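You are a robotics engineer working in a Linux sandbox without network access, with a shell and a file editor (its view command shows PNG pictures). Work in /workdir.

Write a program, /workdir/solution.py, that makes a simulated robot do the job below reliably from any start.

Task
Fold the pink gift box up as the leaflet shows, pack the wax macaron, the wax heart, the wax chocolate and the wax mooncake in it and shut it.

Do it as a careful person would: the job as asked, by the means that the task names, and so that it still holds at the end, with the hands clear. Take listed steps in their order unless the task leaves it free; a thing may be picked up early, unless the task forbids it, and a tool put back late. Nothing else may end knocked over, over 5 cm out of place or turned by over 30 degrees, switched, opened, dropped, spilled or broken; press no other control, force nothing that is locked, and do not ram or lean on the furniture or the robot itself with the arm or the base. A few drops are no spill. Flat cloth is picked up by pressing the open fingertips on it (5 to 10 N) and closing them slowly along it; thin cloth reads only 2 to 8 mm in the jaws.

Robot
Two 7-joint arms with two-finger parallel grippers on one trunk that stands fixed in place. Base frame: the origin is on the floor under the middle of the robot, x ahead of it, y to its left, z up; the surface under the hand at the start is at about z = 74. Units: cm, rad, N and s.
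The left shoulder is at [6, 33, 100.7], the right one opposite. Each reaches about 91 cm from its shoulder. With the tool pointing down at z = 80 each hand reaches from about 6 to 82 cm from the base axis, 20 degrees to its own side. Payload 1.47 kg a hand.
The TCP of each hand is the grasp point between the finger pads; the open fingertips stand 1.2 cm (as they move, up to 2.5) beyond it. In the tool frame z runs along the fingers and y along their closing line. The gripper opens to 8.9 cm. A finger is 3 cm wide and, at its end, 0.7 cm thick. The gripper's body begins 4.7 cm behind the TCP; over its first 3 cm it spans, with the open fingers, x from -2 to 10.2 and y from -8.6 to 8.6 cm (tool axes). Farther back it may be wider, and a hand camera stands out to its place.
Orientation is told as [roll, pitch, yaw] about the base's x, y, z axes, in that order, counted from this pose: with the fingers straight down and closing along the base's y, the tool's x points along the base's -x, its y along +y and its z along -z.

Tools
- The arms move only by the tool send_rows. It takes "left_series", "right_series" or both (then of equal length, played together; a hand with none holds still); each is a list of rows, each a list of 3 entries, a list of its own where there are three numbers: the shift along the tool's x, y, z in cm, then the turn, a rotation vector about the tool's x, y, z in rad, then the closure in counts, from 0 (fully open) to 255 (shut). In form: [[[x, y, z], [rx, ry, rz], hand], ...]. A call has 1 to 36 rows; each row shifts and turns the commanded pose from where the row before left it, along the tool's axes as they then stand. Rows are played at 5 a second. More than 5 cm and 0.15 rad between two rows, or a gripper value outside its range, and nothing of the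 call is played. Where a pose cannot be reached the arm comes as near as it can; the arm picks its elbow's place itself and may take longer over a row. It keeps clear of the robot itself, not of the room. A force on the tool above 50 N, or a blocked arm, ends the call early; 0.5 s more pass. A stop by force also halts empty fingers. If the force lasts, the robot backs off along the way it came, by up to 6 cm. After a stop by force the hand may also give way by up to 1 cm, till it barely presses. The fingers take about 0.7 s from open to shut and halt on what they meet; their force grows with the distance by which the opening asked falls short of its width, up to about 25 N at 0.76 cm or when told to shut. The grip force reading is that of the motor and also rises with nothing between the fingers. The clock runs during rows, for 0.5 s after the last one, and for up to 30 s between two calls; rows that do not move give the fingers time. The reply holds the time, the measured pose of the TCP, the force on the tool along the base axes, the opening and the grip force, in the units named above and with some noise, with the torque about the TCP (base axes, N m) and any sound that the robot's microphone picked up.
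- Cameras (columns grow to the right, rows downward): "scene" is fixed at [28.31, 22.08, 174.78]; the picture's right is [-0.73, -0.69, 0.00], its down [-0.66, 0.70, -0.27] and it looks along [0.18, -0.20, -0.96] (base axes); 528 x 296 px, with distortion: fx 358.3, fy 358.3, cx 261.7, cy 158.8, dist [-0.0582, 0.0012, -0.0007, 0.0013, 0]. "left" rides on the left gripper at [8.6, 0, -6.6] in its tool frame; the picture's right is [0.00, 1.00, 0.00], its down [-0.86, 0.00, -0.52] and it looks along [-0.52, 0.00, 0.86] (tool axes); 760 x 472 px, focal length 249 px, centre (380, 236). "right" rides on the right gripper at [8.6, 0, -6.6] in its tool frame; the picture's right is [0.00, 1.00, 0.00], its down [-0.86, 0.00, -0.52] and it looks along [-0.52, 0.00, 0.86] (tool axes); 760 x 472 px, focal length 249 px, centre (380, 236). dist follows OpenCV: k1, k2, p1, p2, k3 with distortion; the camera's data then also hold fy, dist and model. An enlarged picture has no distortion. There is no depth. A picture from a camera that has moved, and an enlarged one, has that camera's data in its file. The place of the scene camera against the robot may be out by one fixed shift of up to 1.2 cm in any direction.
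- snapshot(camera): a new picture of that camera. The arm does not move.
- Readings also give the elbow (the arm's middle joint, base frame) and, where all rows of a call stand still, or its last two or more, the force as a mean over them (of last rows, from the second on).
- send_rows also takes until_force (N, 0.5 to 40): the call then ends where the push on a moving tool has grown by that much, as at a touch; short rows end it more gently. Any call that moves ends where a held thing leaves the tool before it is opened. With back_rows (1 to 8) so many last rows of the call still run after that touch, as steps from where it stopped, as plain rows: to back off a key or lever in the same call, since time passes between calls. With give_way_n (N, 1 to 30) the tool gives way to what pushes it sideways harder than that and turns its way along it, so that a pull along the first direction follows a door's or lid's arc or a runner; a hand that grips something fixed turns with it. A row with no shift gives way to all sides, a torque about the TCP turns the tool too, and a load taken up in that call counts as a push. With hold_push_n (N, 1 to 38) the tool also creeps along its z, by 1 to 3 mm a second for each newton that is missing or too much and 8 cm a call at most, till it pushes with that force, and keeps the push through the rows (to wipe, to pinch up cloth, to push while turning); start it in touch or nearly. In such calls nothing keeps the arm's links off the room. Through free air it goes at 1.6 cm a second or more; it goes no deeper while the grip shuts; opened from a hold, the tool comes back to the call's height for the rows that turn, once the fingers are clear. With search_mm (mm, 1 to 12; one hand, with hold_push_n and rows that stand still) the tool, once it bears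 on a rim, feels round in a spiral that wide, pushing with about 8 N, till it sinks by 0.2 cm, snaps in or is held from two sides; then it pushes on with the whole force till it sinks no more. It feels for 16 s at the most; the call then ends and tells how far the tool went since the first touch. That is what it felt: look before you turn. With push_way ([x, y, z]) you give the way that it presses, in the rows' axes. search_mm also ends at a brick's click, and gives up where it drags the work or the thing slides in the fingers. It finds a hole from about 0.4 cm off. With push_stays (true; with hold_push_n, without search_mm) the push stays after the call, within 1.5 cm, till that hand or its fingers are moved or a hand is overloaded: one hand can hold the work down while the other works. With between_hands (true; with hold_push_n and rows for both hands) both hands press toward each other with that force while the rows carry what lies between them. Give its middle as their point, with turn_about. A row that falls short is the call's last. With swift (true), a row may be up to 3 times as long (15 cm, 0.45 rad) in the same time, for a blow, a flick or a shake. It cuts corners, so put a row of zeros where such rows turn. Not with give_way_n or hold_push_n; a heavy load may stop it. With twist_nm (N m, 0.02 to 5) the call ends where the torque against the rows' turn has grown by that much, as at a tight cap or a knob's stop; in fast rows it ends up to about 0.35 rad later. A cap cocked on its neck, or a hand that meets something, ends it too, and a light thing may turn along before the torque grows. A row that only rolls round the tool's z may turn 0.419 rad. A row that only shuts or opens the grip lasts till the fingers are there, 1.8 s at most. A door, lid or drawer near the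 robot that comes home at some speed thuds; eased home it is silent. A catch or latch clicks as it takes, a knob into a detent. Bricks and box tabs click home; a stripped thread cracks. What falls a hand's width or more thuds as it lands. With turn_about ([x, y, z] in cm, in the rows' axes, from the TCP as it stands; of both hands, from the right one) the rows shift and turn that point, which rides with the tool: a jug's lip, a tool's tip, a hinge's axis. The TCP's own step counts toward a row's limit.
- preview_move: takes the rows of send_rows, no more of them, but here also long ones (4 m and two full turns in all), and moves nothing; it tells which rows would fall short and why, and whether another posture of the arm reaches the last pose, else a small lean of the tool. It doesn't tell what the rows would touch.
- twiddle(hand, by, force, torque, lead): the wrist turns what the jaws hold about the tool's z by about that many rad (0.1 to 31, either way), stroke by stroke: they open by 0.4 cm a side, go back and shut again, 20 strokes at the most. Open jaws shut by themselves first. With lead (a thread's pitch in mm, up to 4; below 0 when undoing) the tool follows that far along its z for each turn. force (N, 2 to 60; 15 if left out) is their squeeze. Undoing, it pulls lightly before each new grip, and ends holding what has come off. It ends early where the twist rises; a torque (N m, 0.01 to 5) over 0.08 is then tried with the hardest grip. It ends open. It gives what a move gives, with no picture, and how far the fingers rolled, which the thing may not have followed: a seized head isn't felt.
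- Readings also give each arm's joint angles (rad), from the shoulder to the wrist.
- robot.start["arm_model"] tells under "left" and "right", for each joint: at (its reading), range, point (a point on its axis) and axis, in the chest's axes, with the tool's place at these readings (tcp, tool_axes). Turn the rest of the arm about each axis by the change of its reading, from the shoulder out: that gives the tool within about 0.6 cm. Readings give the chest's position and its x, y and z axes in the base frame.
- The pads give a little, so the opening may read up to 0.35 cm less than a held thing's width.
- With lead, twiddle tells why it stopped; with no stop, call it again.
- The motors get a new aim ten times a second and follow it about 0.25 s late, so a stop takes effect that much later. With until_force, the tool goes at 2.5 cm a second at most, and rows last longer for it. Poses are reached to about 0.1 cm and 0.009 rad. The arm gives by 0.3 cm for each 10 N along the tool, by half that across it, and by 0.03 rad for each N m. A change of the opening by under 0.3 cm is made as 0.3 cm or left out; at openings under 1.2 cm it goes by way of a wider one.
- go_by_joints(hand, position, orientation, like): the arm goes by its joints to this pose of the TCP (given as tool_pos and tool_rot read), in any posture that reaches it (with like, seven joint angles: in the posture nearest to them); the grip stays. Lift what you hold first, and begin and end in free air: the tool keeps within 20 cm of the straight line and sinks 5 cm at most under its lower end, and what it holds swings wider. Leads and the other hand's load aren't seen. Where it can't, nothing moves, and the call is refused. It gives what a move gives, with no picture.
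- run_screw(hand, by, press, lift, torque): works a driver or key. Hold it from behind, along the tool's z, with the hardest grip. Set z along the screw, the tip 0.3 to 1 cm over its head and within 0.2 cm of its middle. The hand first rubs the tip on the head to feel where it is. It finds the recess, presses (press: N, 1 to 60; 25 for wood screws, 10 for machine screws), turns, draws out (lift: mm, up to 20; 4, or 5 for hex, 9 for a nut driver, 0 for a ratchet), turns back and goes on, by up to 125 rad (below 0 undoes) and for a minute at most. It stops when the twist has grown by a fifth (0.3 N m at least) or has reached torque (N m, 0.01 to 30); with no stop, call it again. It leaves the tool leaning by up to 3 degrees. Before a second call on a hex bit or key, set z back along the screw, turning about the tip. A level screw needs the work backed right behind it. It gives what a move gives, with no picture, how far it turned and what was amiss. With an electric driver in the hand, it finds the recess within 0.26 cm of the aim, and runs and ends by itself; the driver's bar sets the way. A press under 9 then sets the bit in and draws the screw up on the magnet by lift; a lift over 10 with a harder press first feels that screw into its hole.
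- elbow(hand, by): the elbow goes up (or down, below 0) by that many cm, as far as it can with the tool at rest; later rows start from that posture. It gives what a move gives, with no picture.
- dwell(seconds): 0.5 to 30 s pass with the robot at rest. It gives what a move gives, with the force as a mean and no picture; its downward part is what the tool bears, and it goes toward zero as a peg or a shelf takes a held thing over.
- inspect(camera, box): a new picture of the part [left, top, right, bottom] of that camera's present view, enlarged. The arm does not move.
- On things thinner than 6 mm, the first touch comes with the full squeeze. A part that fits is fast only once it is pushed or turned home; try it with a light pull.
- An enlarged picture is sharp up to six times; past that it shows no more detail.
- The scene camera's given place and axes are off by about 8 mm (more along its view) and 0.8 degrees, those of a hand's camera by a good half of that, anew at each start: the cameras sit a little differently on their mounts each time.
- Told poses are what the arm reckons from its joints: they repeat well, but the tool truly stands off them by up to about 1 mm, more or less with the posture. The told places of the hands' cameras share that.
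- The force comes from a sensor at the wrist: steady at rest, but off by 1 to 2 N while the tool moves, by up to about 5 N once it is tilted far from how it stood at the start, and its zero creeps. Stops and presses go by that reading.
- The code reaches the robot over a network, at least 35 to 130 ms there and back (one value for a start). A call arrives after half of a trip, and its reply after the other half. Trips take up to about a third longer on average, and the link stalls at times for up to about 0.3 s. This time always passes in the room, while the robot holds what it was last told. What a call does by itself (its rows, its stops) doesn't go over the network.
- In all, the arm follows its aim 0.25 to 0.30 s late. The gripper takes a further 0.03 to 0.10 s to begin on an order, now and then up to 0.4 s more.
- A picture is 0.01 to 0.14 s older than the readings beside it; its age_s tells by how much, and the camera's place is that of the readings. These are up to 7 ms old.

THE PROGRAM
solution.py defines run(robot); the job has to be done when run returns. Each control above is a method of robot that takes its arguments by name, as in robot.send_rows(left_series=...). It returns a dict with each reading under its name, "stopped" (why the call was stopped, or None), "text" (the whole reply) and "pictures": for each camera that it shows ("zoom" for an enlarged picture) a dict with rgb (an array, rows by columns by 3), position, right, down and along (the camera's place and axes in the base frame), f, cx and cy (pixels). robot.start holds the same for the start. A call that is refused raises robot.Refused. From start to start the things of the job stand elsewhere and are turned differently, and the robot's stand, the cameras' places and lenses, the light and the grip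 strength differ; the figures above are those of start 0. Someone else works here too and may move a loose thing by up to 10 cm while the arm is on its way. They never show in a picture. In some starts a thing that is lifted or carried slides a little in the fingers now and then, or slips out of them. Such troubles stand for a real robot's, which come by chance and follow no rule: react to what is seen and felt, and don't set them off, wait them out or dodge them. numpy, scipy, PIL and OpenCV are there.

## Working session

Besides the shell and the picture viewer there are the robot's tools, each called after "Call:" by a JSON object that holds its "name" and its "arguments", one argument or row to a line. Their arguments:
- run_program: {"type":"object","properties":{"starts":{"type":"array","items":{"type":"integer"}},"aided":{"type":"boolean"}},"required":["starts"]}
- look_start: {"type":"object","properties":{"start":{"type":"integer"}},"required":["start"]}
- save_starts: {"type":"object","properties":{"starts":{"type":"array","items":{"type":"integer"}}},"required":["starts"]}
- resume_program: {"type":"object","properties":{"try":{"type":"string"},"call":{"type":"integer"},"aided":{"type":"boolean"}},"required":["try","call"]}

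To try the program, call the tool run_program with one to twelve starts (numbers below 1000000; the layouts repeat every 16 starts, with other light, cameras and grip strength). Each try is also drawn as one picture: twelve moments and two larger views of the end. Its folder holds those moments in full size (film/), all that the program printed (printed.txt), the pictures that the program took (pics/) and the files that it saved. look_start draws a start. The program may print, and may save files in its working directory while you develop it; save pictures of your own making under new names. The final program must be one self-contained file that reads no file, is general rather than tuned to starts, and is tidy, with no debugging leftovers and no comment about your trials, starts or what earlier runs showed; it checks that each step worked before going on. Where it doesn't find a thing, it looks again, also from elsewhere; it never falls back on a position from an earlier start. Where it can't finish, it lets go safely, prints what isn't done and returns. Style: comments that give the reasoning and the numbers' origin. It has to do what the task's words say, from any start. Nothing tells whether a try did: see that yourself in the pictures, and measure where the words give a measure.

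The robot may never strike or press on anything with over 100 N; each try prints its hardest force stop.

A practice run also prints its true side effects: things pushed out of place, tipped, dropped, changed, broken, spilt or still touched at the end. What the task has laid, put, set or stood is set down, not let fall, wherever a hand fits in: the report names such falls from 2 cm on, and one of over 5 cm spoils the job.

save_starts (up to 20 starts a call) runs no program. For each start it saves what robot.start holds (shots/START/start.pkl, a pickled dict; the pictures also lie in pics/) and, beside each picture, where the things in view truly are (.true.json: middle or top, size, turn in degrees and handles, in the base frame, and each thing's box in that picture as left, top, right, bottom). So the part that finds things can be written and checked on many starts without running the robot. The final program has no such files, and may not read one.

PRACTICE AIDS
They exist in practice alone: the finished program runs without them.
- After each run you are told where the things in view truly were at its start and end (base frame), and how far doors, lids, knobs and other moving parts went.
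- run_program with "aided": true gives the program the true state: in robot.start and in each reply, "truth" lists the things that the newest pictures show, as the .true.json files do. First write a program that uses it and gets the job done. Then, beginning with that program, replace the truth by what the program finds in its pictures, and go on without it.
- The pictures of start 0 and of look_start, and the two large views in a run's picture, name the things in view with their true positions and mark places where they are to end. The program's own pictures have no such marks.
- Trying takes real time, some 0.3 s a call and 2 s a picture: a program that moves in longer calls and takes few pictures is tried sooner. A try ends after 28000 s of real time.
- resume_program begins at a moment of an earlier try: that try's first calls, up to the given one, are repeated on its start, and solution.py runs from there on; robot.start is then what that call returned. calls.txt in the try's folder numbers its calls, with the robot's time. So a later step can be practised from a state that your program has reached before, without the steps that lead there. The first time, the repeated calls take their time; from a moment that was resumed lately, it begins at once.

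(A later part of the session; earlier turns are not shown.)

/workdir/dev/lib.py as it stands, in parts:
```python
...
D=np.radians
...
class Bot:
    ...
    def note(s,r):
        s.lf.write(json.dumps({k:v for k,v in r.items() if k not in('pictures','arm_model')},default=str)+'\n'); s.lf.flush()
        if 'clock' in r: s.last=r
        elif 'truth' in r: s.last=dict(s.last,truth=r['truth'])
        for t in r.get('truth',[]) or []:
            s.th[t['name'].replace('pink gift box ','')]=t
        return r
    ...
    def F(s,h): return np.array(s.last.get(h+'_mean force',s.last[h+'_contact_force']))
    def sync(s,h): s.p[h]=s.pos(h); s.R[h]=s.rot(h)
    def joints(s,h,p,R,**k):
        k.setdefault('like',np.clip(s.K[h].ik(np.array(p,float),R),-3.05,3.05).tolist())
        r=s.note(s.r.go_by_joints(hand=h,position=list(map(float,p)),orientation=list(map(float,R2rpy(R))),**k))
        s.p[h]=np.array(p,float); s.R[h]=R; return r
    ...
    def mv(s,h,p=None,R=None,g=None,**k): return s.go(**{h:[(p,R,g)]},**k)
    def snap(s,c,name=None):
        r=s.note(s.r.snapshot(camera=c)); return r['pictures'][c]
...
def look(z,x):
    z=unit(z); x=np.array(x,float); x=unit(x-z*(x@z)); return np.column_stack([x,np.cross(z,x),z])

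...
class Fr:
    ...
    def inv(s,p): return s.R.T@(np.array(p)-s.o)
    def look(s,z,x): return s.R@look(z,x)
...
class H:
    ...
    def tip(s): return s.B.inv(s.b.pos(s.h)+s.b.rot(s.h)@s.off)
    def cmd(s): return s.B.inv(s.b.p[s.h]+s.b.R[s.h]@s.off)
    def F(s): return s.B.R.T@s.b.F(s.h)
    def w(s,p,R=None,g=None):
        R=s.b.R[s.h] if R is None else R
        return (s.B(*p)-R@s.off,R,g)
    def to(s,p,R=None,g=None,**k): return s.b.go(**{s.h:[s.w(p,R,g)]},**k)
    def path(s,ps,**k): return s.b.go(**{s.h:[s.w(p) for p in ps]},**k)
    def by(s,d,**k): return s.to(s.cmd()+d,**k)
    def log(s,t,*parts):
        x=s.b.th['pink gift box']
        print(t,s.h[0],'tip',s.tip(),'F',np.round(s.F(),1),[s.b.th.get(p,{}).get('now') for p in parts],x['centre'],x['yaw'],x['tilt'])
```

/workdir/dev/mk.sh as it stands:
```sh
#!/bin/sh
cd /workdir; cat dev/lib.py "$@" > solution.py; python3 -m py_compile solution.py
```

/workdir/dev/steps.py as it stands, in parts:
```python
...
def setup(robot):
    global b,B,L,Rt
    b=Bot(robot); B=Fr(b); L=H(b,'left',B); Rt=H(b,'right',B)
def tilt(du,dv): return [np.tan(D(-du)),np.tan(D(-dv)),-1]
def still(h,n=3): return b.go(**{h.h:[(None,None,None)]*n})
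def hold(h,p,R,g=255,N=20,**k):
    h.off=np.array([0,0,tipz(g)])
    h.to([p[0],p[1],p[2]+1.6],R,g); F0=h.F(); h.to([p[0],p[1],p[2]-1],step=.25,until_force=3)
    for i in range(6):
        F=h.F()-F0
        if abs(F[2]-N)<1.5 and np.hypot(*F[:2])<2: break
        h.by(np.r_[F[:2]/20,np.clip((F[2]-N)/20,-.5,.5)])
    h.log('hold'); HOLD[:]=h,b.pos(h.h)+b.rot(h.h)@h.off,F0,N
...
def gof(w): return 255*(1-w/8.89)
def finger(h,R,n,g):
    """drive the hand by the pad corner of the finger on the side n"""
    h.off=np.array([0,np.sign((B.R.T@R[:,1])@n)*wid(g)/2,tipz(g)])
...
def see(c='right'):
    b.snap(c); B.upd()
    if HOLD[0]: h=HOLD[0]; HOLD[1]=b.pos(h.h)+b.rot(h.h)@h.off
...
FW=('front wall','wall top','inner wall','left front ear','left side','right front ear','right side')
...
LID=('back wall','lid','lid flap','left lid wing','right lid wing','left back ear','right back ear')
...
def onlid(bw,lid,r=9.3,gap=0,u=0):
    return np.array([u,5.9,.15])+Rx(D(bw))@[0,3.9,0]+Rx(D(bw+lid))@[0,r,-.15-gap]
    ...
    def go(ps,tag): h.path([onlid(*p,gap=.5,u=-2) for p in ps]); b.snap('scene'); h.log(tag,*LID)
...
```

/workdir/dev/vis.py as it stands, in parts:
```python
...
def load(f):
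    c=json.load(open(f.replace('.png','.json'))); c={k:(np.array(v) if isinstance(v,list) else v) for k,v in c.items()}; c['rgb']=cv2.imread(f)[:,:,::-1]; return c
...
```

```bash
cd /workdir; for f in e07 e10 s6 s7 e16 e12 e13 e17; do echo "#### $f"; cat dev/$f.py; done; echo '### 033'; sed -n '/^def run/,$p' runs/033_start2/solution.py
```

```text
#### e07
def run(robot):
    setup(robot); slide(53,-4); sides(); front_up(); roll()
#### e10
def run(robot):
    setup(robot); h=L; see('left'); h.off=np.array([0,0,2.43])
    lg=lambda t:h.log(t,*FW)
    Rt.to([8,14,14])
    h.to([0,-5.3,6.5],B.look(tilt(0,0),[-1,0,0]),255); still(h)
    h.to([0,-5.3,4],step=.25,until_force=3); lg('touch')
    for i in range(10):
        r=h.by([0,0,-.25]); lg(i)
        if h.F()[2]>36: break
    print(r['text'])
    h.by([0,0,4]);lg('up')
    b.snap('left')
    b.note(b.r.dwell(seconds=20)); lg('later')
#### s6
LID3=('back wall','lid','lid flap','left lid wing','right lid wing')
now=lambda n:b.th[n]['now']
Rv=look([0,0,-1],[-1,0,0])
def lidf(bw,lid=0,a=0):
    Q=Rx(D(a)); o=np.array([0,-6.05,0]); p=np.array([0,5.9,.15])+Rx(D(bw))@[0,3.9,0]
    return o+Q@(p-o),Q@Rx(D(bw+lid))
def step6():
    h=Rt; L.off=np.array([0,0,2.43]); T=35
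    L.to([0,-5.5,8],B.R@Rv,gof(3)); L.to([0,-5.5,1.8]); b.go(left=[(None,None,255)]*4); L.log('pinch %.2f'%b.last['left_width'],*FW[:3])
    L.by([0,-6,.3],step=1.5); L.by([0,0,-.3]); see('left')
    def tray(a):
        Q=Rx(D(a)); o=np.array([0,-6.05,0]); return L.w(o+Q@(np.array([0,-5.5,1.8])-o),B.R@Q@Rv)
    def grip(bw,a,s=8.8,g=None,lid=0):
        o,Q=lidf(bw,lid,a); return h.w(o+Q@[0,s,0],B.R@Q@look([0,-1,0],[-1,0,0]),g)
    h.off=np.array([0,0,2.43])
    b.joints('right',B(2,20,26),B.R@Rv); b.joints('right',*grip(0,T,17)[:2]); b.mv('right',g=gof(5))
    b.go(left=[tray(a) for a in np.linspace(5,T,7)]); b.snap('right'); L.log('tilted',*LID3[:3])
    b.go(right=[grip(0,T)]); b.snap('right'); b.go(right=[(None,None,255)]*4); h.log('grip %.2f'%b.last['right_width'],*LID3[:3])
    for aa in np.arange(5,91,5).reshape(-1,3):
        b.go(left=[tray(max(0,T-a*.78)) for a in aa],right=[grip(a,max(0,T-a*.78)) for a in aa]); b.snap('left'); h.log(aa[-1],*LID3[:3]); print(L.F())
    b.note(b.r.dwell(seconds=15))
    b.go(right=[grip(a,0) for a in range(85,54,-5)]); b.go(right=[grip(55,0,g=gof(4))]*3+[grip(53,0,17)]); b.snap('right'); b.ang('rest')
#### s7
def wing(sg,rest=43,bw=56,top=116,gam=10):
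    h=Rt; nm=('left' if sg<0 else 'right')+' lid wing'; h.off=np.zeros(3)
    lg=lambda t:(b.snap('right'),h.log('%s w%.2f LF%s'%(t,b.last['right_width'],L.F()),nm,*LID3[:3]))
    def P(th,bw,s=7.6,g=255):
        o,Q=lidf(bw); r=np.array([sg*np.cos(D(th)),0,np.sin(D(th))]); z=-np.cos(D(gam))*np.array([0,1,0])-np.sin(D(gam))*r
        return h.w(o+Q@(np.array([sg*7.25,7.6,0])+2.3*r-z*(s-7.6+2.43)),B.R@Q@look(z,-sg*r),g)
    b.joints('right',*P(0,rest,17)[:2]); b.go(right=[P(0,rest,17,gof(5.5)),P(0,rest,g=gof(5.5))]); b.go(right=[(None,None,255)]*4)
    b.go(right=[P(0,bw)]+[P(a,bw) for a in np.linspace(8,top,14)]); lg(top)
    b.note(b.r.dwell(seconds=15))
    b.go(right=[P(a,bw) for a in(100,90,80,70)]+[P(70,rest+3)]+[P(70,rest+3,g=gof(3))]*3+[P(70,rest+3,15,gof(3))]); lg('rest')
    def V(bw,ea,rho,w,s=7.6):
        o,Q=lidf(bw); c=np.array([sg*np.sin(D(rho)),0,np.cos(D(rho))]); e=np.array([sg*np.cos(D(rho)),0,-np.sin(D(rho))])
        return h.w(o+Q@(np.array([sg*(7.25+ea),s+tipz(gof(w)),-.15])+c*w/2+e*1.4),B.R@Q@look([0,-1,0],-sg*e),gof(w))
    def C(th):
        d=2.2*np.array([np.cos(D(th)),np.sin(D(th))])+.15*np.array([np.sin(D(th)),-np.cos(D(th))])+[1.7,.15]
        return V(bw,-1.7,np.degrees(np.arctan2(*d)),np.hypot(*d))
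    b.go(right=[V(rest-8,-1.7,50,7,15.5),V(rest-8,-1.7,50,7),V(bw,-1.7,50,7)],astep=.14); lg('in')
    for aa in((55,70,85),(100,115,130)):
        b.go(right=[C(a) for a in aa]*1+[C(aa[-1])],step=.7); lg(aa[-1])
    b.go(right=[V(bw,-2.2,0,2.1),V(bw,-3.7,0,2.1)],step=.5); lg('under')
    b.go(right=[V(bw,-3.7,0,1.6),V(bw,-3.7,0,1.25),V(bw,-3.7,0,1.25)]); lg('sq')
    b.note(b.r.dwell(seconds=15))
    b.go(right=[V(bw,-3.5,0,2),V(bw,-3,0,3),V(bw,-2.5,0,4.5),V(rest-3,-2.5,0,6),V(rest-3,-2.5,0,6,16)]); lg('rest')
def flapfold(rest=45,low=38,top=70):
    h=Rt; h.off=np.zeros(3)
    def P(th,bw,r=.55,g=255):
        o,Q=lidf(bw); F=Q@Rx(D(th)); return h.w(o+Q@[0,10.85,0]+F@[0,r+2.43,0],B.R@F@look([0,-1,0],[-1,0,0]),g)
    b.go(right=[P(0,rest,6,gof(6)),P(0,rest,g=gof(6))]); b.go(right=[(None,None,255)]*4)
    b.go(right=[P(a,np.interp(a,[0,top],[rest,low])) for a in np.linspace(7,top,10)]); b.snap('right'); h.log('flap',*LID3)
    b.note(b.r.dwell(seconds=15))
    b.go(right=[P(a,low+2) for a in(60,52,44)]+[P(44,low+2,g=gof(4))]*3+[P(44,low+2,8,gof(4))]); b.snap('right'); b.ang('rest'); b.snap('scene'); b.ang('rest')
#### e16
def run(robot):
    setup(robot); see('left'); b.g['left']=255; L.by([0,0,-.5]); L.log('press')
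    wing(1,45); wing(-1,45); flapfold()
#### e12
def phase1(to=66):
    Rh=B.look(tilt(0,-35),[0,-1,0]); h=Rt
    h.off=np.array([0,0,2.43]); h.to([4,22,16]); h.to([0,25,14],B.look(tilt(0,30),[-1,0,0]),255)
    L.by([0,0,1]); L.to([-1,-2,8]); L.to([2,-7,8],Rh); see('left'); hold(L,[2,-6.8,3.8],Rh,N=15); see('left')
    h.to([-2,23,6]); h.to([-2,21.5,3.5])
    def end(bw,lid): return onlid(bw,lid,r=10.85,u=-2)+np.array([0,.75-1.2*.5,-1.2*.87])
    h.path([end(a,0) for a in range(25,91,5)]); h.log('up',*LID[:3])
    h.path([onlid(90,x,gap=.5,u=-2,r=8) for x in range(10,to+1,4)]); b.snap('left'); h.log('down',*LID[:3])
    b.note(b.r.dwell(seconds=15))
    h.path([onlid(90,x,gap=.5,u=-2,r=8) for x in range(to,-40,-6)]); b.snap('scene'); h.log('rest',*LID[:3])
def vblock():
    h=Rt; w=4.4; R=B.look(tilt(0,35),[-1,0,0]); finger(h,R,np.array([0,-1.,0]),gof(w))
    h.by([0,3,0]); h.to([-2,13,8],R,gof(w)); h.to([-2,10,7.5])
    h.path([onlid(bw,lid,gap=.3,u=-2,r=4) for bw,lid in((60,40),(70,40),(80,42),(90,45),(90,52),(90,58),(90,64),(90,68))]); b.snap('left'); h.log('v',*LID[:3])
def tuck():
    h=L; tipf=lambda lid,f:onlid(90,lid,r=10.85,gap=-.15,u=2)+Rx(D(90+lid+f))@[0,3.15,-.15]
    h.by([0,-.5,1]); h.to([2,-12,9]); R=B.look(tilt(0,-3),[0,-1,0]); h.off=np.array([-1.55,0,2.43]); h.to([2,-10,9],R); b.snap('left'); h.log('off',*LID[:3])
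    lid=b.th['lid']['now']
    h.to(tipf(lid,42)+[0,-1,-1.5])
    for f in range(42,103,6):
        p=tipf(lid,f)-[0,0,1.2]; p[2]=max(p[2],4.5); h.to(p); h.log(f,*LID[:3])
    b.snap('left')
    for i in range(8): Rt.by([0,0,-.25]); Rt.log('down',*LID[:3])
    b.snap('left'); h.by([0,-3,1])
    for i in range(3): Rt.by([0,0,-.25]); Rt.log('down',*LID[:3])
    for i in range(4): Rt.by([0,.3,.6]); Rt.log('up',*LID[:3])
    b.snap('left')
def run(robot):
    setup(robot); HOLD[:]=L,b.pos('left')+b.rot('left')@L.off,np.zeros(3),20; see('right'); flap(None); back_up(); phase1(); vblock(); tuck()
#### e13
def run(robot):
    setup(robot); see('left'); h=L; h.off=np.array([-1.55,0,2.43]); now=lambda n:b.th[n]['now']
    tipf=lambda lid,f:onlid(90,lid,r=10.85,gap=-.15,u=2)+Rx(D(90+lid+f))@[0,3.15,-.15]
    Rt.by([0,0,-.5]); Rt.log('down',*LID[:3]); lid=now('lid')
    h.to(tipf(lid,42)+[0,-1,-1.])
    for f in range(50,140,8):
        p=tipf(lid,f)-[0,0,.8]; p[2]=max(p[2],4.45); h.to(p); h.log(f,*LID[:3])
        if now('lid flap')>97: break
    b.snap('left')
    for i in range(12):
        p=h.cmd(); p[2]=max(p[2]-.4,4.45); b.go(left=[h.w(p)],right=[Rt.w(Rt.cmd()+[0,0,-.25])]); Rt.log('down',*LID[:3])
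        if now('lid')>79: break
    b.snap('left'); h.by([0,-3,1])
    for i in range(8):
        Rt.by([0,-.2,-.25]); Rt.log('down',*LID[:3])
        if now('lid')>91: break
    b.note(b.r.dwell(seconds=20))
    for i in range(4): Rt.by([0,.3,.6]); Rt.log('up',*LID[:3])
    b.note(b.r.dwell(seconds=20)); Rt.log('later',*LID[:3])
    b.snap('left')
#### e17
def run(robot):
    setup(robot); h=L; see('left'); h.off=np.array([0,0,2.43])
    lg=lambda t:h.log('%s w%.2f %.1f RF %s %.2f'%(t,b.last['left_width'],b.last['left_finger_force'],Rt.F().round(1),Rt.tip()[2]),*FW[:3])
    b.g['left']=gof(1.8); still(h)
    h.to([0,-5.2,1.9],B.look(tilt(0,0),[-1,0,0])); h.to([-3,-5.3,1.9],B.look(tilt(-8,0),[-1,0,0]),step=1); h.to([-3,-5.55,1.6],g=gof(.9)); still(h,4); lg('s')
    Rt.by([0,0,1]); Rt.to([2,4,7])
    R=B.look(tilt(20,8),[0,1,0])
    Rt.to([5,1,8],R); Rt.to([5,-5.4,6.5])
    Rt.to([5,-5.4,4],step=.25,until_force=3); Rt.log('touch'); lg('t')
    def trim(N): F=Rt.F(); return Rt.w(Rt.cmd()+[F[0]/25,F[1]/25,np.clip((F[2]-N)/20,-.3,.3)])
    for i in range(9): b.go(right=[trim(33)]); lg(i)
    Rt.by([0,0,3]);lg('up'); print(b.last['right_joint angles'])
    b.go(left=[(None,None,gof(3))]*3); h.by([0,0,6]);lg('up')
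    b.snap('left')
### 033
def run(robot):
    setup(robot); h=L; see('left'); h.off=np.array([0,0,2.43])
    lg=lambda t:h.log('%s w%.2f %.1f RF %s %.2f'%(t,b.last['left_width'],b.last['left_finger_force'],Rt.F(),Rt.tip()[2]),*FW)
    b.g['left']=gof(1.8); still(h)
    Rt.by([0,0,1]); Rt.to([2,2,7]); lg('s')
    R=B.look(tilt(38,10),[0,1,0])
    Rt.to([9,0,9],R); Rt.to([6,-5.4,6.5])
    Rt.to([6,-5.4,4],step=.25,until_force=3); Rt.log('touch'); lg('t')
    for i in range(4):
        Rt.by([0,0,-.3]); lg(i)
    for w in (1.3,1.7,1.15,1.6,1.05):
        b.go(left=[(None,None,gof(w))]*3); lg(w)
    for i in range(3):
        Rt.by([0,0,-.25]); lg(i)
        if Rt.F()[2]>30: break
    b.snap('left')
    Rt.by([0,0,4]);lg('up')
    b.go(left=[(None,None,100)]*3); lg('open')
    h.by([0,0,6]);lg('up')
    b.snap('left')
```

```bash
cd /workdir; cat dev/vis.py dev/maps.py; python3 -c "
import json
t=json.load(open('shots/2/pics/000_scene.true.json'))
for x in t['things']: print(x)
"; ls shots/2 shots/2/pics; ls runs | tail -70 | tr '\n' ' '
```

```text
import cv2, json, numpy as np, glob, sys
def load(f):
    c=json.load(open(f.replace('.png','.json'))); c={k:(np.array(v) if isinstance(v,list) else v) for k,v in c.items()}; c['rgb']=cv2.imread(f)[:,:,::-1]; return c
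def proj(c,P):
    d=np.asarray(P,float)-c['position']; z=d@c['along']
    return np.stack([c['cx']+c['f']*(d@c['right'])/z,c['cy']+c['f']*(d@c['down'])/z],-1)
def ortho(c,o,eu,ev,ur,vr,s):
    U,V=np.meshgrid(np.arange(ur[0],ur[1],1/s),np.arange(vr[0],vr[1],1/s))
    q=proj(c,np.array(o)+U[...,None]*eu+V[...,None]*ev).astype(np.float32)
    return cv2.remap(np.ascontiguousarray(c['rgb']),q[...,0],q[...,1],cv2.INTER_CUBIC)
def sheet(fs,out,cols=3,sc=1.0,flip=False,gain=1.0):
    ims=[]
    for f in fs:
        im=cv2.imread(f)
        if flip and 'scene' not in f: im=im[::-1,::-1]
        im=cv2.resize(im,(int(760*sc),int(472*sc)),interpolation=cv2.INTER_AREA); im=np.clip(im*gain,0,255).astype(np.uint8)
        cv2.putText(im,f.split('/')[-1][:-4],(4,16),0,0.55,(0,0,255),2); ims.append(im)
    while len(ims)%cols: ims.append(ims[0]*0)
    cv2.imwrite(out,np.vstack([np.hstack(ims[i:i+cols]) for i in range(0,len(ims),cols)]))
if __name__=='__main__':
    d=sorted(glob.glob('/workdir/runs/%03d_*'%int(sys.argv[1])))[0]
    pat=sys.argv[2] if len(sys.argv)>2 else '*'
    fs=[f for p in pat.split(',') for f in sorted(glob.glob(d+'/pics/'+p+'.png')) if '/000_' not in f]
    fs=sorted(set(fs))
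    cols=int(sys.argv[3]) if len(sys.argv)>3 else 3
    sheet(fs,'/workdir/view/a.png',cols,float(sys.argv[4]) if len(sys.argv)>4 else 0.7,gain=1.25)
import sys; sys.path.insert(0,'/workdir/dev')
from vis import *
import pickle
def projd(c,P):
    d=P-np.array(c['position']); z=d@np.array(c['along']); x=(d@np.array(c['right']))/z; y=(d@np.array(c['down']))/z
    if c.get('dist') is not None:
        k1,k2,p1,p2,k3=c['dist']; r=x*x+y*y; g=1+k1*r+k2*r*r
        x,y=x*g+2*p1*x*y+p2*(r+2*x*x),y*g+p1*(r+2*y*y)+2*p2*x*y
    q=np.stack([c['cx']+c['f']*x,c['cy']+c['f']*y],-1); q[z<0]=-1; return q.astype(np.float32)
ims=[]
S=3.4
for n in range(16):
    s=pickle.load(open(f'shots/{n}/start.pkl','rb'))
    Y,X=np.meshgrid(np.arange(52,-66,-1/S),np.arange(100,22,-1/S)); P=np.stack([X,Y,X*0+74],-1)
    c=s['pictures']['scene']; q=projd(c,P); im=cv2.remap(np.ascontiguousarray(c['rgb'][:,:,::-1]),q[...,0],q[...,1],cv2.INTER_CUBIC)
    im=np.clip(im*1.4,0,255).astype(np.uint8)
    th={}
    for f in glob.glob(f'shots/{n}/pics/*.true.json'):
        for t in json.load(open(f))['things']: th[t['name']]=t
    px=lambda p:(int((52-p[1])*S),int((100-p[0])*S))
    t=th['pink gift box']; a=np.radians(t['yaw']); R=np.array([[np.cos(a),-np.sin(a)],[np.sin(a),np.cos(a)]])
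    half=[(7.15,-14.5),(7.8,-10.5),(10.5,-10.5),(11.6,-8.5),(11.6,8.5),(10.5,10.3),(7.3,10.3),(10.37,13.8),(10.37,19),(7.2,20.6),(5.6,23.8)]
    pl=half+[(-u,v) for u,v in half[::-1]]
    cv2.polylines(im,[np.array([px(R@p+t['centre'][:2]) for p in pl])],True,(255,0,255),1)
    for k,col in(('macaron',(0,255,0)),('heart',(0,0,255)),('chocolate',(0,80,160)),('mooncake',(0,255,255))):
        cv2.circle(im,px(th['wax '+k]['centre']),int(2.2*S),col,2)
    for x in range(30,100,10): cv2.line(im,px((x,52)),px((x,50)),(255,255,0),1)
    for y in range(-60,60,10): cv2.line(im,px((22,y)),px((24+2*(y==0),y)),(255,255,0),1)
    cv2.putText(im,str(n),(8,20),0,.7,(0,255,255),2); ims.append(im)
cv2.imwrite('view/maps.png',np.vstack([np.hstack(ims[i:i+4]) for i in range(0,16,4)]))
{'name': 'pink gift box', 'centre': [48.9, -6.1, 74.1], 'size': [15.3, 11.8, 0.3], 'yaw': 177.0, 'tilt': 0, 'foot_top_z': [74.0, 74.3], 'box': [223, 163, 268, 215]}
{'name': 'wax macaron', 'centre': [53.3, 21.7, 75.0], 'size': [4.2, 4.1, 2.0], 'yaw': -23.0, 'tilt': 0, 'foot_top_z': [74.0, 76.0], 'box': [161, 157, 173, 169]}
{'name': 'pink gift box inside', 'top': [48.9, -6.3, 74.3], 'size': [12.6, 8.1], 'yaw': 177.0}
{'name': 'wax heart', 'centre': [69.8, 13.6, 74.9], 'size': [4.3, 3.6, 1.8], 'yaw': -86.0, 'tilt': 0, 'foot_top_z': [74.0, 75.8], 'box': [194, 114, 207, 126]}
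{'name': 'wax chocolate', 'centre': [51.3, -37.0, 74.8], 'size': [4.8, 3.2, 1.7], 'yaw': 177.0, 'tilt': 0, 'foot_top_z': [74.0, 75.7], 'box': [334, 186, 346, 198]}
{'name': 'wax mooncake', 'centre': [69.6, -29.9, 74.9], 'size': [4.1, 4.0, 1.9], 'yaw': -21.0, 'tilt': 0, 'foot_top_z': [74.0, 75.9], 'box': [318, 132, 331, 145]}
{'name': 'core pin', 'centre': [47.0, 30.5, 77.3], 'size': [1.5, 1.5, 5.2], 'yaw': -90.0, 'tilt': 0, 'foot_top_z': [74.7, 79.9]}
{'name': 'pink gift box inner wall', 'centre': [49.5, 6.3, 74.1], 'handles': [[49.6, 7.4, 74.1]], 'moves': 'turns', 'axis': [1.0, -0.05, 0.0], 'pivot': [49.4, 4.4, 74.1], 'now': 0.0, 'shut_open': [90.0, 0.0], 'box': [200, 160, 221, 204]}
{'name': 'pink gift box right lid wing', 'centre': [39.5, -21.1, 74.1], 'handles': [[38.5, -21.9, 74.1]], 'moves': 'turns', 'axis': [0.05, 1.0, 0.0], 'pivot': [40.9, -20.9, 74.1], 'now': 0.0, 'shut_open': [90.0, 0.0]}
{'name': 'pink gift box wall top', 'centre': [49.4, 4.1, 74.1], 'moves': 'turns', 'axis': [1.0, -0.05, 0.0], 'pivot': [49.4, 3.7, 74.1], 'now': -0.0, 'shut_open': [90.0, 0.0], 'box': [210, 161, 223, 205]}
{'name': 'pink gift box right front ear', 'centre': [39.7, 2.4, 74.1], 'handles': [[40.2, 4.2, 74.1]], 'moves': 'turns', 'axis': [1.0, -0.05, 0.0], 'pivot': [39.5, 0.0, 74.1], 'now': -0.0, 'shut_open': [90.0, 0.0], 'box': [208, 205, 224, 219]}
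{'name': 'pink gift box lid', 'centre': [48.1, -21.3, 74.1], 'moves': 'turns', 'axis': [-1.0, 0.05, 0.0], 'pivot': [48.4, -15.9, 74.1], 'now': -0.0, 'shut_open': [90.0, 0.0], 'box': [272, 173, 311, 215]}
{'name': 'pink gift box front wall', 'centre': [49.3, 1.8, 74.1], 'moves': 'turns', 'axis': [1.0, -0.05, 0.0], 'pivot': [49.2, -0.2, 74.1], 'now': -0.0, 'shut_open': [90.0, 0.0], 'box': [212, 160, 234, 207]}
{'name': 'core pin', 'centre': [47.0, 34.5, 77.3], 'size': [1.5, 1.5, 5.2], 'yaw': -90.0, 'tilt': 0, 'foot_top_z': [74.7, 79.9]}
{'name': 'pink gift box lid flap', 'centre': [47.7, -28.2, 74.1], 'handles': [[47.7, -29.0, 74.1]], 'moves': 'turns', 'axis': [-1.0, 0.05, 0.0], 'pivot': [47.8, -26.7, 74.1], 'now': 0.0, 'shut_open': [90.0, 0.0], 'box': [307, 180, 320, 203]}
{'name': 'pink gift box right back ear', 'centre': [38.9, -13.4, 74.1], 'handles': [[39.2, -15.0, 74.1]], 'moves': 'turns', 'axis': [-1.0, 0.05, 0.0], 'pivot': [38.9, -11.2, 74.1], 'now': 0.0, 'shut_open': [90.0, 0.0], 'box': [256, 216, 272, 228]}
shots/2:
pics
start.pkl

shots/2/pics:
000_left.json
000_left.png
000_left.true.json
000_right.json
000_right.png
000_right.true.json
000_scene.json
000_scene.png
000_scene.true.json
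002_start2 003_start2 004_start2 005_start2 006_start2 007_start2 008_start2 009_start2 010_start2 011_start2 012_start2 013_start2 014_start2 015_start2 016_start2 017_start2 018_start2 019_start2 020_start2 021_start2 022_start2 023_start2 024_start2 025_start2 026_start2 027_start2 028_start2 029_start2 030_start2 031_start2 032_start2 033_start2 034_start2 035_start2 036_start2 037_start2 038_start2 039_start2 040_start2 041_start2 042_start2 043_start2 044_start2 045_start2 046_start2 047_start2 048_start2 049_start2 050_start2 051_start2 052_start2 053_start2 054_start2 055_start2 056_start2 057_start2 058_start2 059_start2 
```

View /workdir/start0/pics/000_scene.png

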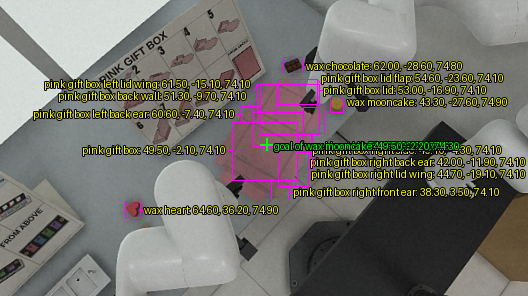

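```bash
cd /workdir; cat > dev/e18.py <<'E'
def run(robot):
    setup(robot); h=L; see('left'); h.off=np.array([0,0,2.43])
    lg=lambda t:print(t,'w%.2f %.1f'%(b.last['left_width'],b.last['left_finger_force']),'Lt',L.tip(),'LF',L.F().round(1),'RF',Rt.F().round(1),Rt.tip()[1:],[b.th[n]['now'] for n in FW[:3]],b.th['pink gift box']['centre'][:2],b.th['pink gift box']['yaw'])
    b.g['left']=gof(1.8); still(h); lg('s')
    b.go(left=[(None,None,gof(2.2))]*3); lg('o')
    for i in range(2):
        h.by(np.array([0,-5.1,2.0])-h.tip()); 
    b.sync('left'); lg('c')
    h.to([-3,-5.15,2.0],B.look(tilt(-8,0),[-1,0,0]),step=1); h.to([-3,-5.35,2.0],g=gof(1.6)); still(h,3); lg('s')
    Rt.by([0,0,2]); still(Rt); b.sync('right'); lg('off'); see('left'); Rt.to([2,4,7])
    R=B.look(tilt(20,8),[0,1,0])
    Rt.to([5,1,8],R); Rt.to([5,-5.4,6.5])
    Rt.to([5,-5.4,4],step=.25,until_force=3); lg('t')
    def trim(N): F=Rt.F(); return Rt.w(Rt.cmd()+[F[0]/25,F[1]/25,np.clip((F[2]-N)/20,-.35,.35)])
    for i in range(4): b.go(right=[trim(20)]); lg(i)
    for w in(1.3,1.0):
        b.go(left=[L.w([-3,-6.05+w/2,2.0],None,gof(w))]*3); lg(w)
        for i in range(2): b.go(right=[trim(22)]); lg(i)
    for i in range(3): b.go(right=[trim(33)]); lg(i)
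    b.go(left=[(None,None,gof(1.6))]*3); lg('open')
    for i in range(2): b.go(right=[trim(33)]); lg(i)
    Rt.by([0,0,3]);lg('up')
    b.go(left=[(None,None,gof(3))]*3); lg('open')
    b.snap('left')
E
dev/mk.sh dev/steps.py dev/e18.py
```

```text
(no output)
```

Call:
{"name": "resume_program", "arguments": {
  "try": "030_start2",
  "call": 177,
  "aided": true
}}

```text
start 2: the program ran to its end; ended at 287 s after 34 calls; force stops 0; side effects: none; picture: runs/060_start2/film.png
truly, at the start (base frame, cm): pink gift box middle [48.9, -6.1, 74.1], turned 177.0 degrees; wax macaron middle [53.3, 21.7, 75.0], turned -23.0 degrees; pink gift box inside top [48.9, -6.3, 74.3], turned 177.0 degrees; wax heart middle [69.8, 13.6, 74.9], turned -86.0 degrees; wax chocolate middle [51.3, -37.0, 74.8], turned 177.0 degrees; wax mooncake middle [69.6, -29.9, 74.9], turned -21.0 degrees; core pin middle [47.0, 30.5, 77.3], turned -90.0 degrees; pink gift box inner wall middle [49.5, 6.3, 74.1], turned to 0.0 degrees (shut 90.0, open 0.0); pink gift box right lid wing middle [39.5, -21.1, 74.1], turned to 0.0 degrees (shut 90.0, open 0.0); pink gift box wall top middle [49.4, 4.1, 74.1], turned to -0.0 degrees (shut 90.0, open 0.0); pink gift box right front ear middle [39.7, 2.4, 74.1], turned to -0.0 degrees (shut 90.0, open 0.0); pink gift box lid middle [48.1, -21.3, 74.1], turned to -0.0 degrees (shut 90.0, open 0.0); pink gift box front wall middle [49.3, 1.8, 74.1], turned to -0.0 degrees (shut 90.0, open 0.0); core pin middle [47.0, 34.5, 77.3], turned -90.0 degrees; pink gift box lid flap middle [47.7, -28.2, 74.1], turned to 0.0 degrees (shut 90.0, open 0.0); pink gift box right back ear middle [38.9, -13.4, 74.1], turned to 0.0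 degrees (shut 90.0, open 0.0)
truly, at the end (base frame, cm): pink gift box middle [52.5, -4.6, 74.2], turned -177.0 degrees; wax macaron middle [53.3, 21.7, 75.0], turned -23.0 degrees; pink gift box inside top [52.5, -4.7, 74.3], turned -177.0 degrees; wax heart middle [69.8, 13.6, 74.9], turned -86.0 degrees; wax chocolate middle [51.3, -37.0, 74.8], turned 177.0 degrees; wax mooncake middle [69.6, -29.9, 74.9], turned -21.0 degrees; pink gift box left front ear middle [57.4, 1.3, 76.1], turned to 89.5 degrees (shut 90.0, open 0.0); pink gift box wall top middle [52.2, 1.0, 78.0], turned to 92.3 degrees (shut 90.0, open 0.0); pink gift box front wall middle [52.2, 1.4, 76.1], turned to 89.2 degrees (shut 90.0, open 0.0); pink gift box inner wall middle [52.2, 0.6, 76.1], turned to 86.7 degrees (shut 90.0, open 0.0); pink gift box right front ear middle [47.0, 0.7, 76.1], turned to 89.5 degrees (shut 90.0, open 0.0); pink gift box right side middle [44.9, -5.0, 76.1], turned to 89.7 degrees (shut 90.0, open 0.0); pink gift box left side middle [60.2, -4.2, 76.1], turned to 89.7 degrees (shut 90.0, open 0.0); pink gift box right back ear middle [47.4, -10.8, 76.1], turned to 79.0 degrees (shut 90.0, open 0.0); pink gift box left back ear middle [58.3, -10.2, 76.1], turned to 80.5 degrees (shut 90.0, open 0.0); pink gift box back wall middle [52.9, -12.4, 74.2], turned to -0.0 degrees (shut 90.0, open 0.0)
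truly, parts that move: pink gift box inner wall turns from 90 (shut) to 0 (open) degrees: 0 at the start, 0 to 123.3 on the way, 86.7 at the end; pink gift box right lid wing turns from 90 (shut) to 0 (open) degrees: 0 at the start, 0 to 0 on the way, 0 at the end; pink gift box wall top turns from 90 (shut) to 0 (open) degrees: -0 at the start, -0 to 94.2 on the way, 92.3 at the end; pink gift box right front ear turns from 90 (shut) to 0 (open) degrees: -0 at the start, -0 to 89.9 on the way, 89.5 at the end; pink gift box lid turns from 90 (shut) to 0 (open) degrees: -0 at the start, -0 to -0 on the way, -0 at the end; pink gift box front wall turns from 90 (shut) to 0 (open) degrees: -0 at the start, -0 to 90.1 on the way, 89.2 at the end; pink gift box lid flap turns from 90 (shut) to 0 (open) degrees: 0 at the start, 0 to 0 on the way, 0 at the end; pink gift box right back ear turns from 90 (shut) to 0 (open) degrees: 0 at the start, 0 to 79.1 on the way, 79 at the end
[2.74 1.84] [90.0, 40.0, 122.6] [52.8, -4.3] 180.0
t w1.60 3.2 Lt [-2.83 -5.24  2.01] LF [-0.1 -0.6  0.3] RF [0.2 0.5 1.2] [-5.38  4.78] [90.0, 40.4, 122.3] [52.8, -4.3] 180.0
0 w1.60 3.7 Lt [-2.83 -5.25  2.  ] LF [-0.4 -0.7  0.3] RF [-0.2  1.3  4.9] [-5.4   4.73] [90.0, 40.4, 122.3] [52.8, -4.3] 180.0
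1 w1.60 3.2 Lt [-2.84 -5.27  1.98] LF [-1.1 -0.9  0.2] RF [ 2.   1.5 10.2] [-5.44  4.69] [90.0, 40.6, 122.1] [52.8, -4.3] 180.0
2 w1.60 3.3 Lt [-2.84 -5.27  1.98] LF [-1.6 -1.3  0.3] RF [ 2.7  2.6 14.6] [-5.45  4.61] [89.8, 42.4, 120.7] [52.8, -4.3] 180.0
3 w1.60 3.0 Lt [-2.84 -5.29  1.98] LF [-1.8 -2.   0.3] RF [ 3.1  3.3 19. ] [-5.45  4.57] [89.6, 45.9, 117.7] [52.8, -4.3] 180.0
1.3 w1.37 3.6 Lt [-2.87 -5.39  1.99] LF [ 2.7 -1.6  0.2] RF [ 2.5  3.1 18.3] [-5.42  4.55] [90.0, 50.0, 119.2] [52.8, -4.3] 180.0
0 w1.29 2.9 Lt [-2.89 -5.38  1.99] LF [ 2.1 -1.3  0.2] RF [ 0.1  1.9 19.3] [-5.38  4.54] [89.9, 52.4, 117.7] [52.9, -4.3] 180.0
1 w1.25 2.8 Lt [-2.98 -5.4   2.02] LF [ 2.1 -1.   0.2] RF [ 0.4  2.1 20.2] [-5.31  4.48] [89.6, 60.2, 111.7] [52.9, -4.3] 180.0
1.0 w0.99 2.0 Lt [-3.06 -5.58  2.03] LF [1.  0.7 0. ] RF [-0.2  1.8 18.8] [-5.31  4.41] [89.8, 70.0, 108.6] [52.9, -4.2] 180.0
   >> heard: click, click
0 w0.99 1.4 Lt [-3.08 -5.62  2.03] LF [0.7 0.5 0. ] RF [ 0.2  1.7 19.6] [-5.26  4.28] [89.5, 81.3, 99.2] [52.9, -4.2] 180.0
1 w0.95 1.8 Lt [-3.09 -5.61  2.03] LF [0.3 0.2 0.1] RF [ 0.5  1.2 21.2] [-5.25  4.27] [89.5, 81.3, 99.2] [52.9, -4.2] 180.0
0 w0.99 1.1 Lt [-3.09 -5.63  2.03] LF [-0.3 -0.2  0.1] RF [ 2.5  2.6 26.4] [-5.27  4.26] [89.5, 81.9, 98.7] [52.9, -4.2] 180.0
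1 w0.95 2.1 Lt [-3.1  -5.63  2.03] LF [-1.  -0.3  0. ] RF [ 1.6  2.8 31.4] [-5.29  4.19] [89.6, 86.5, 94.1] [52.9, -4.2] 180.0
2 w0.95 0.8 Lt [-3.1  -5.61  2.04] LF [-1.  -0.1  0. ] RF [ 1.5  2.  31.7] [-5.24  4.14] [89.7, 90.4, 90.3] [52.9, -4.2] 180.0
open w1.56 0.0 Lt [-3.17 -5.64  2.12] LF [-0.3 -0.4 -0. ] RF [ 1.4  1.8 31.1] [-5.24  4.11] [89.8, 93.5, 87.2] [52.9, -4.2] 180.0
0 w1.56 0.0 Lt [-3.16 -5.63  2.12] LF [-0.3 -0.5  0. ] RF [ 0.1  1.3 30.9] [-5.24  4.1 ] [89.8, 94.2, 86.5] [52.9, -4.2] 180.0
1 w1.56 0.0 Lt [-3.16 -5.64  2.12] LF [-0.3 -0.5  0.1] RF [ 0.4  0.5 31.8] [-5.24  4.1 ] [89.8, 94.2, 86.4] [52.9, -4.2] 180.0
up w1.56 0.3 Lt [-3.21 -5.65  2.09] LF [-0.2 -0.6 -0.1] RF [ 0.2  0.1 -0.1] [-4.39  4.9 ] [89.2, 92.3, 86.7] [52.5, -4.6] -177.0
open w2.96 0.0 Lt [-3.21 -5.65  2.1 ] LF [-0.1 -0.6  0. ] RF [-0.1  0.  -0.1] [-4.41  4.9 ] [89.2, 92.3, 86.7] [52.5, -4.6] -177.0
```

```bash
cd /workdir; cat dev/lg.py; python3 - <<'E'
import json
L=[json.loads(l) for l in open('runs/060_start2/log.jsonl')]
for r in L[-5:-1]:
    print({k:r[k] for k in ('clock','right_tool_pos','right_tool_rot','right_joint angles','right_elbow','stopped') if k in r})
print(L[-3]['text'][-700:])
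E
```

```text
import sys,json,glob
exec(open('/workdir/dev/lib.py').read())
def load(n): return [json.loads(l) for l in open(glob.glob('/workdir/runs/%03d_*/log.jsonl'%n)[0])]
if __name__=='__main__':
    Lg=load(int(sys.argv[1])); h=sys.argv[2]; a,e=int(sys.argv[3]),int(sys.argv[4]); parts=sys.argv[5:]
    for i,r in list(enumerate(Lg))[a:e]:
        if 'clock' not in r: continue
        T={t['name'].replace('pink gift box ',''):t for t in r.get('truth',[])}
        R=rpy2R(r[h+'_tool_rot']); o='left' if h=='right' else 'right'
        print(i,np.array(r[h+'_tool_pos']),'F',np.array(r[h+'_contact_force']),'w',r[h+'_width'],'o',np.array(r[o+'_tool_pos'])[:2],np.array(r[o+'_contact_force']),[T[p]['now'] for p in parts if p in T],T.get('pink gift box',{}).get('centre'),T.get('pink gift box',{}).get('yaw'),np.array(r[h+'_joint angles']) if 'J' in parts else '')
{'clock': 284.5, 'right_tool_pos': [47.09, 0.56, 80.33], 'right_tool_rot': [-0.382, -0.152, 1.618], 'right_joint angles': [1.168, 0.346, -0.447, 2.351, 0.035, 0.093, 2.292], 'right_elbow': [13.7, -20.71, 126.71], 'stopped': None}
{'clock': 285.3, 'right_tool_pos': [47.09, 0.55, 80.33], 'right_tool_rot': [-0.384, -0.153, 1.618], 'right_joint angles': [1.164, 0.344, -0.442, 2.353, 0.038, 0.087, 2.288], 'right_elbow': [13.79, -20.69, 126.71], 'stopped': None}
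{'clock': 286.0, 'right_tool_pos': [46.42, -0.23, 81.16], 'right_tool_rot': [-0.354, -0.124, 1.615], 'right_joint angles': [1.211, 0.302, -0.496, 2.36, 0.005, 0.166, 2.306], 'right_elbow': [13.0, -21.61, 127.31], 'stopped': None}
{'clock': 287.4, 'right_tool_pos': [46.42, -0.2, 81.16], 'right_tool_rot': [-0.354, -0.122, 1.615], 'right_joint angles': [1.211, 0.304, -0.496, 2.358, 0.005, 0.168, 2.306], 'right_elbow': [13.0, -21.61, 127.31], 'stopped': None}
138, 3.138]
left_contact_force: [0.2, 0.6, -0.1]
left_wrist_torque: [-0.1, 0.05, 0.01]
left_width: 1.56
left_finger_force: 0.3
left_joint angles: [0.756, 0.742, -0.283, 1.52, 0.304, 1.042, 0.358]
left_elbow: [24.1, 17.89, 118.91]
right_tool_pos: [46.42, -0.23, 81.16]
right_tool_rot: [-0.354, -0.124, 1.615]
right_contact_force: [-0.2, -0.1, -0.1]
right_wrist_torque: [0.0, -0.04, 0.0]
right_width: 0.0
right_finger_force: 20.5
right_joint angles: [1.211, 0.302, -0.496, 2.36, 0.005, 0.166, 2.306]
right_elbow: [13.0, -21.61, 127.31]
right joints allow a turn about the tool's z of: [1.571, -6.109]
chest position: [-0.01, -0.01, 100.7]
chest axes: [[1.0, 0.0, 0.0], [0.0, 1.0, 0.0], [0.0, 0.0, 1.0]]
```

```bash
cd /workdir
grep -c heard runs/047_start2/log.jsonl runs/046_start2/log.jsonl; cut -c1-170 runs/047_start2/printed.txt | head -50; cut -c1-200 runs/056_start2/printed.txt | tail -5; ls runs/047_start2/pics runs/056_start2/pics | grep png | tr '\n' ' '
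```

```text
runs/047_start2/log.jsonl:0
runs/046_start2/log.jsonl:0
down r tip [-1.62  4.28  4.35] F [ 0.5 -0.3  2.9] [90.3, 65.6, 41.1] [52.5, -4.4, 74.1] -178.0 0
50 l tip [ 2.08 -6.94  6.47] F [-0.1 -0.6  0. ] [90.3, 66.0, 41.1] [52.5, -4.5, 74.1] -178.0 0
58 l tip [ 2.08 -6.71  6.06] F [ 0.2 -1.5 -0.1] [89.6, 67.0, 41.2] [52.5, -4.5, 74.1] -178.0 0
66 l tip [ 2.04 -6.5   5.79] F [ 0.6 -2.2  0.1] [88.6, 67.5, 49.1] [52.5, -4.5, 74.1] -178.0 0
74 l tip [ 2.1  -6.24  5.4 ] F [-0.3 -3.   0.1] [88.3, 68.0, 56.2] [52.5, -4.5, 74.1] -178.0 0
82 l tip [ 2.07 -5.9   5.16] F [ 0.8 -3.5 -0.1] [87.7, 68.0, 64.9] [52.5, -4.5, 74.1] -178.0 0
90 l tip [ 2.08 -5.56  4.79] F [ 0.5 -3.9  0. ] [86.8, 68.9, 72.7] [52.5, -4.5, 74.1] -178.0 0
98 l tip [ 2.09 -5.2   4.61] F [-0.4 -4.2 -0.1] [86.3, 69.1, 79.4] [52.5, -4.5, 74.1] -178.0 0
106 l tip [ 2.1  -4.82  4.48] F [-0.1 -4.4  0.2] [85.8, 69.1, 86.8] [52.5, -4.6, 74.1] -178.0 0
114 l tip [ 2.09 -4.38  4.48] F [-0.8 -4.5 -0.1] [85.5, 68.6, 94.7] [52.5, -4.6, 74.1] -178.0 0
122 l tip [ 2.08 -3.92  4.43] F [-1.1 -4.3  0. ] [85.5, 68.0, 103.6] [52.5, -4.6, 74.1] -178.0 0
down r tip [-1.73  4.5   4.42] F [2.7 4.  8.2] [86.9, 68.0, 107.4] [52.6, -4.5, 74.1] -178.0 0
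down r tip [-1.77  4.46  4.12] F [2.1 3.2 7.4] [87.7, 71.3, 111.2] [52.6, -4.5, 74.1] -178.0 0
down r tip [-1.74  4.39  4.09] F [ 2.7  3.3 10.3] [88.9, 70.2, 112.7] [52.6, -4.5, 74.1] -177.0 0
down r tip [-1.77  4.48  3.82] F [ 3.2  4.1 10.7] [86.4, 76.5, 110.2] [52.6, -4.5, 74.1] -177.0 0
down r tip [-1.8   4.52  3.67] F [ 4.3  4.8 12.6] [85.0, 80.1, 108.0] [52.6, -4.6, 74.1] -177.0 0
down r tip [-1.8   4.27  3.  ] F [-1.   1.1  3.9] [86.4, 89.7, 88.5] [52.6, -4.4, 74.1] -178.0 0
down r tip [-1.78  3.98  2.81] F [-1.1  0.8  4. ] [86.7, 92.2, 86.8] [52.6, -4.1, 74.1] -178.0 0
up r tip [-1.54  4.19  3.11] F [ 0.4 -0.  -0.3] [86.8, 93.9, 85.4] [52.5, -4.1, 74.1] -178.0 0
up r tip [-1.62  4.5   3.71] F [ 0.4  0.3 -0.1] [86.8, 93.9, 85.4] [52.5, -4.1, 74.1] -178.0 0
up r tip [-1.56  4.85  4.27] F [ 0.4 -0.1 -0.1] [86.8, 93.9, 85.4] [52.5, -4.1, 74.1] -178.0 0
up r tip [-1.64  5.09  4.94] F [ 0.4  0.2 -0.3] [86.8, 93.9, 85.4] [52.5, -4.1, 74.1] -178.0 0
later r tip [-1.65  5.08  4.91] F [ 0.4  0.1 -0.2] [86.8, 93.9, 85.4] [52.5, -4.1, 74.1] -178.0 0
sq w1.25 LF[ 2.6 -0.8  7.5] r tip [-4.96 13.33 12.09] F [-1.4  0.5 -0.2] [163.3, 45.2, 0.8, -0.5] [52.7, 1.4, 74.2] 179.0 0
rest w6.04 LF[ 0.9 -1.1  9.6] r tip [-6.06 20.25 17.07] F [ 0.7 -0.2 -0.1] [98.1, 45.4, 0.8, -0.4] [52.9, 1.4, 74.2] 180.0 0
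flap r tip [-0.   16.63 12.2 ] F [1.3 1.  1.5] [45.4, 2.6, 67.7, 98.0, 96.9] [52.9, 1.3, 74.1] 180.0 0
rest box [52.9, 1.4, 74.1] 180.0 0 {'wt': 85.3, 'iw': 95.4, 'fw': 89.7, 'lfe': 89.5, 'lf': 38.5, 'rs': 88.7, 'ls': 88.7, 'rbe': 83.8, 'lbe': 83.8, 'bw': 40.2}
rest box [52.9, 1.4, 74.2] 180.0 0 {'wt': 85.3, 'iw': 95.4, 'fw': 89.7, 'lfe': 89.5, 'lf': 38.5, 'rs': 88.7, 'ls': 88.7, 'rbe': 83.8, 'lbe': 83.8, 'bw': 40.2}
430_left.png 431_left.png 444_left.png 450_left.png 461_left.png 293_right.png 294_left.png 300_right.png 304_right.png 306_right.png 308_right.png 310_right.png 312_right.png 314_right.png 318_right.png 323_right.png 327_right.png 329_right.png 331_right.png 333_right.png 335_right.png 337_right.png 341_right.png 345_right.png 349_right.png 350_scene.png 
```

```bash
cd /workdir; cat > dev/e19.py <<'E'
def run(robot):
    setup(robot); see('left'); b.g['left']=255; h=Rt
    def lg(t,c=None):
        if c: b.snap(c)
        print(t,'L',L.tip()[1:],L.F().round(1),'R',Rt.tip()[1:],Rt.F().round(1),'w%.2f'%b.last['right_width'],[b.th[n]['now'] for n in LID[:3]],B.inv(b.th['pink gift box']['centre'])[:2],b.th['pink gift box']['tilt'],'j6 %.2f'%b.last['right_joint angles'][5])
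    b.go(left=[(None,None,gof(3))]*3); L.by([0,0,7]); still(L); b.sync('left'); see('left')
    Rh=B.look(tilt(0,-35),[0,-1,0]); R=B.look(tilt(0,35),[-1,0,0])
    b.joints('left',B(2,-10,12),Rh); b.mv('left',g=255); hold(L,[2,-6.8,3.8],Rh,N=15); lg('hold','left')
    b.joints('right',B(-2,28,16),R); h.off=np.array([0,0,2.43]); h.to([-2,24,6],R,255)
    def end(bw,lid): return onlid(bw,lid,r=10.85,u=-2)+np.array([0,.75-1.2*.57,-1.2*.82])
    h.path([end(a,0) for a in range(25,91,5)]); lg('up','left')
    h.path([onlid(90,x,gap=.5,u=-2,r=9.5-x/20) for x in range(10,63,4)]); lg('down','left')
    def V(w,lid,r):
        finger(h,R,np.array([0,-1.,0]),gof(w)); return h.w(onlid(90,lid,r=r,u=-2,gap=0),R,gof(w))
    b.go(right=[V(0,60,6),V(0,56,4.5),V(1.5,54,4),V(3,54,4),V(4.4,54,4),V(4.4,54,4)]); lg('open','left')
    b.go(right=[V(4.4,58,3.9),V(4.4,62,3.85),V(4.4,65,3.8)]); lg('v','left')
    b.note(b.r.dwell(seconds=10)); lg('dw')
    L.by([0,-1,1]); Q=lambda l:B.look(tilt(0,-l),[0,-1,0]); L.to([2,-11,7]); L.off=np.array([-1.55,0,2.43]); L.to([2,-9,6],Q(0)); lg('off','left')
    E=onlid(90,64,r=10.85,gap=-.15,u=2)
    for d in (10,25,35,45,55):
        p=E+[0,-3.15*np.cos(D(d))-.1,-3.15*np.sin(D(d))-2]; p[2]=max(p[2],4.55); L.to(p); lg(d)
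    for v,l in((-5.2,7),(-4.7,14),(-4.2,20)): L.to([2,v,4.55],Q(l)); lg(v)
    lg('in','left')
    for i in range(5): Rt.by([0,0,-.25]); lg('down')
    lg('x','left'); L.by([0,-3,.5]); lg('away')
    for i in range(4): Rt.by([0,0,-.22]); lg('down')
    b.note(b.r.dwell(seconds=10))
    Rt.by([0,1.5,3]); lg('up','left'); b.note(b.r.dwell(seconds=20)); lg('later')
E
dev/mk.sh dev/steps.py dev/e19.py
```

```text
(no output)
```

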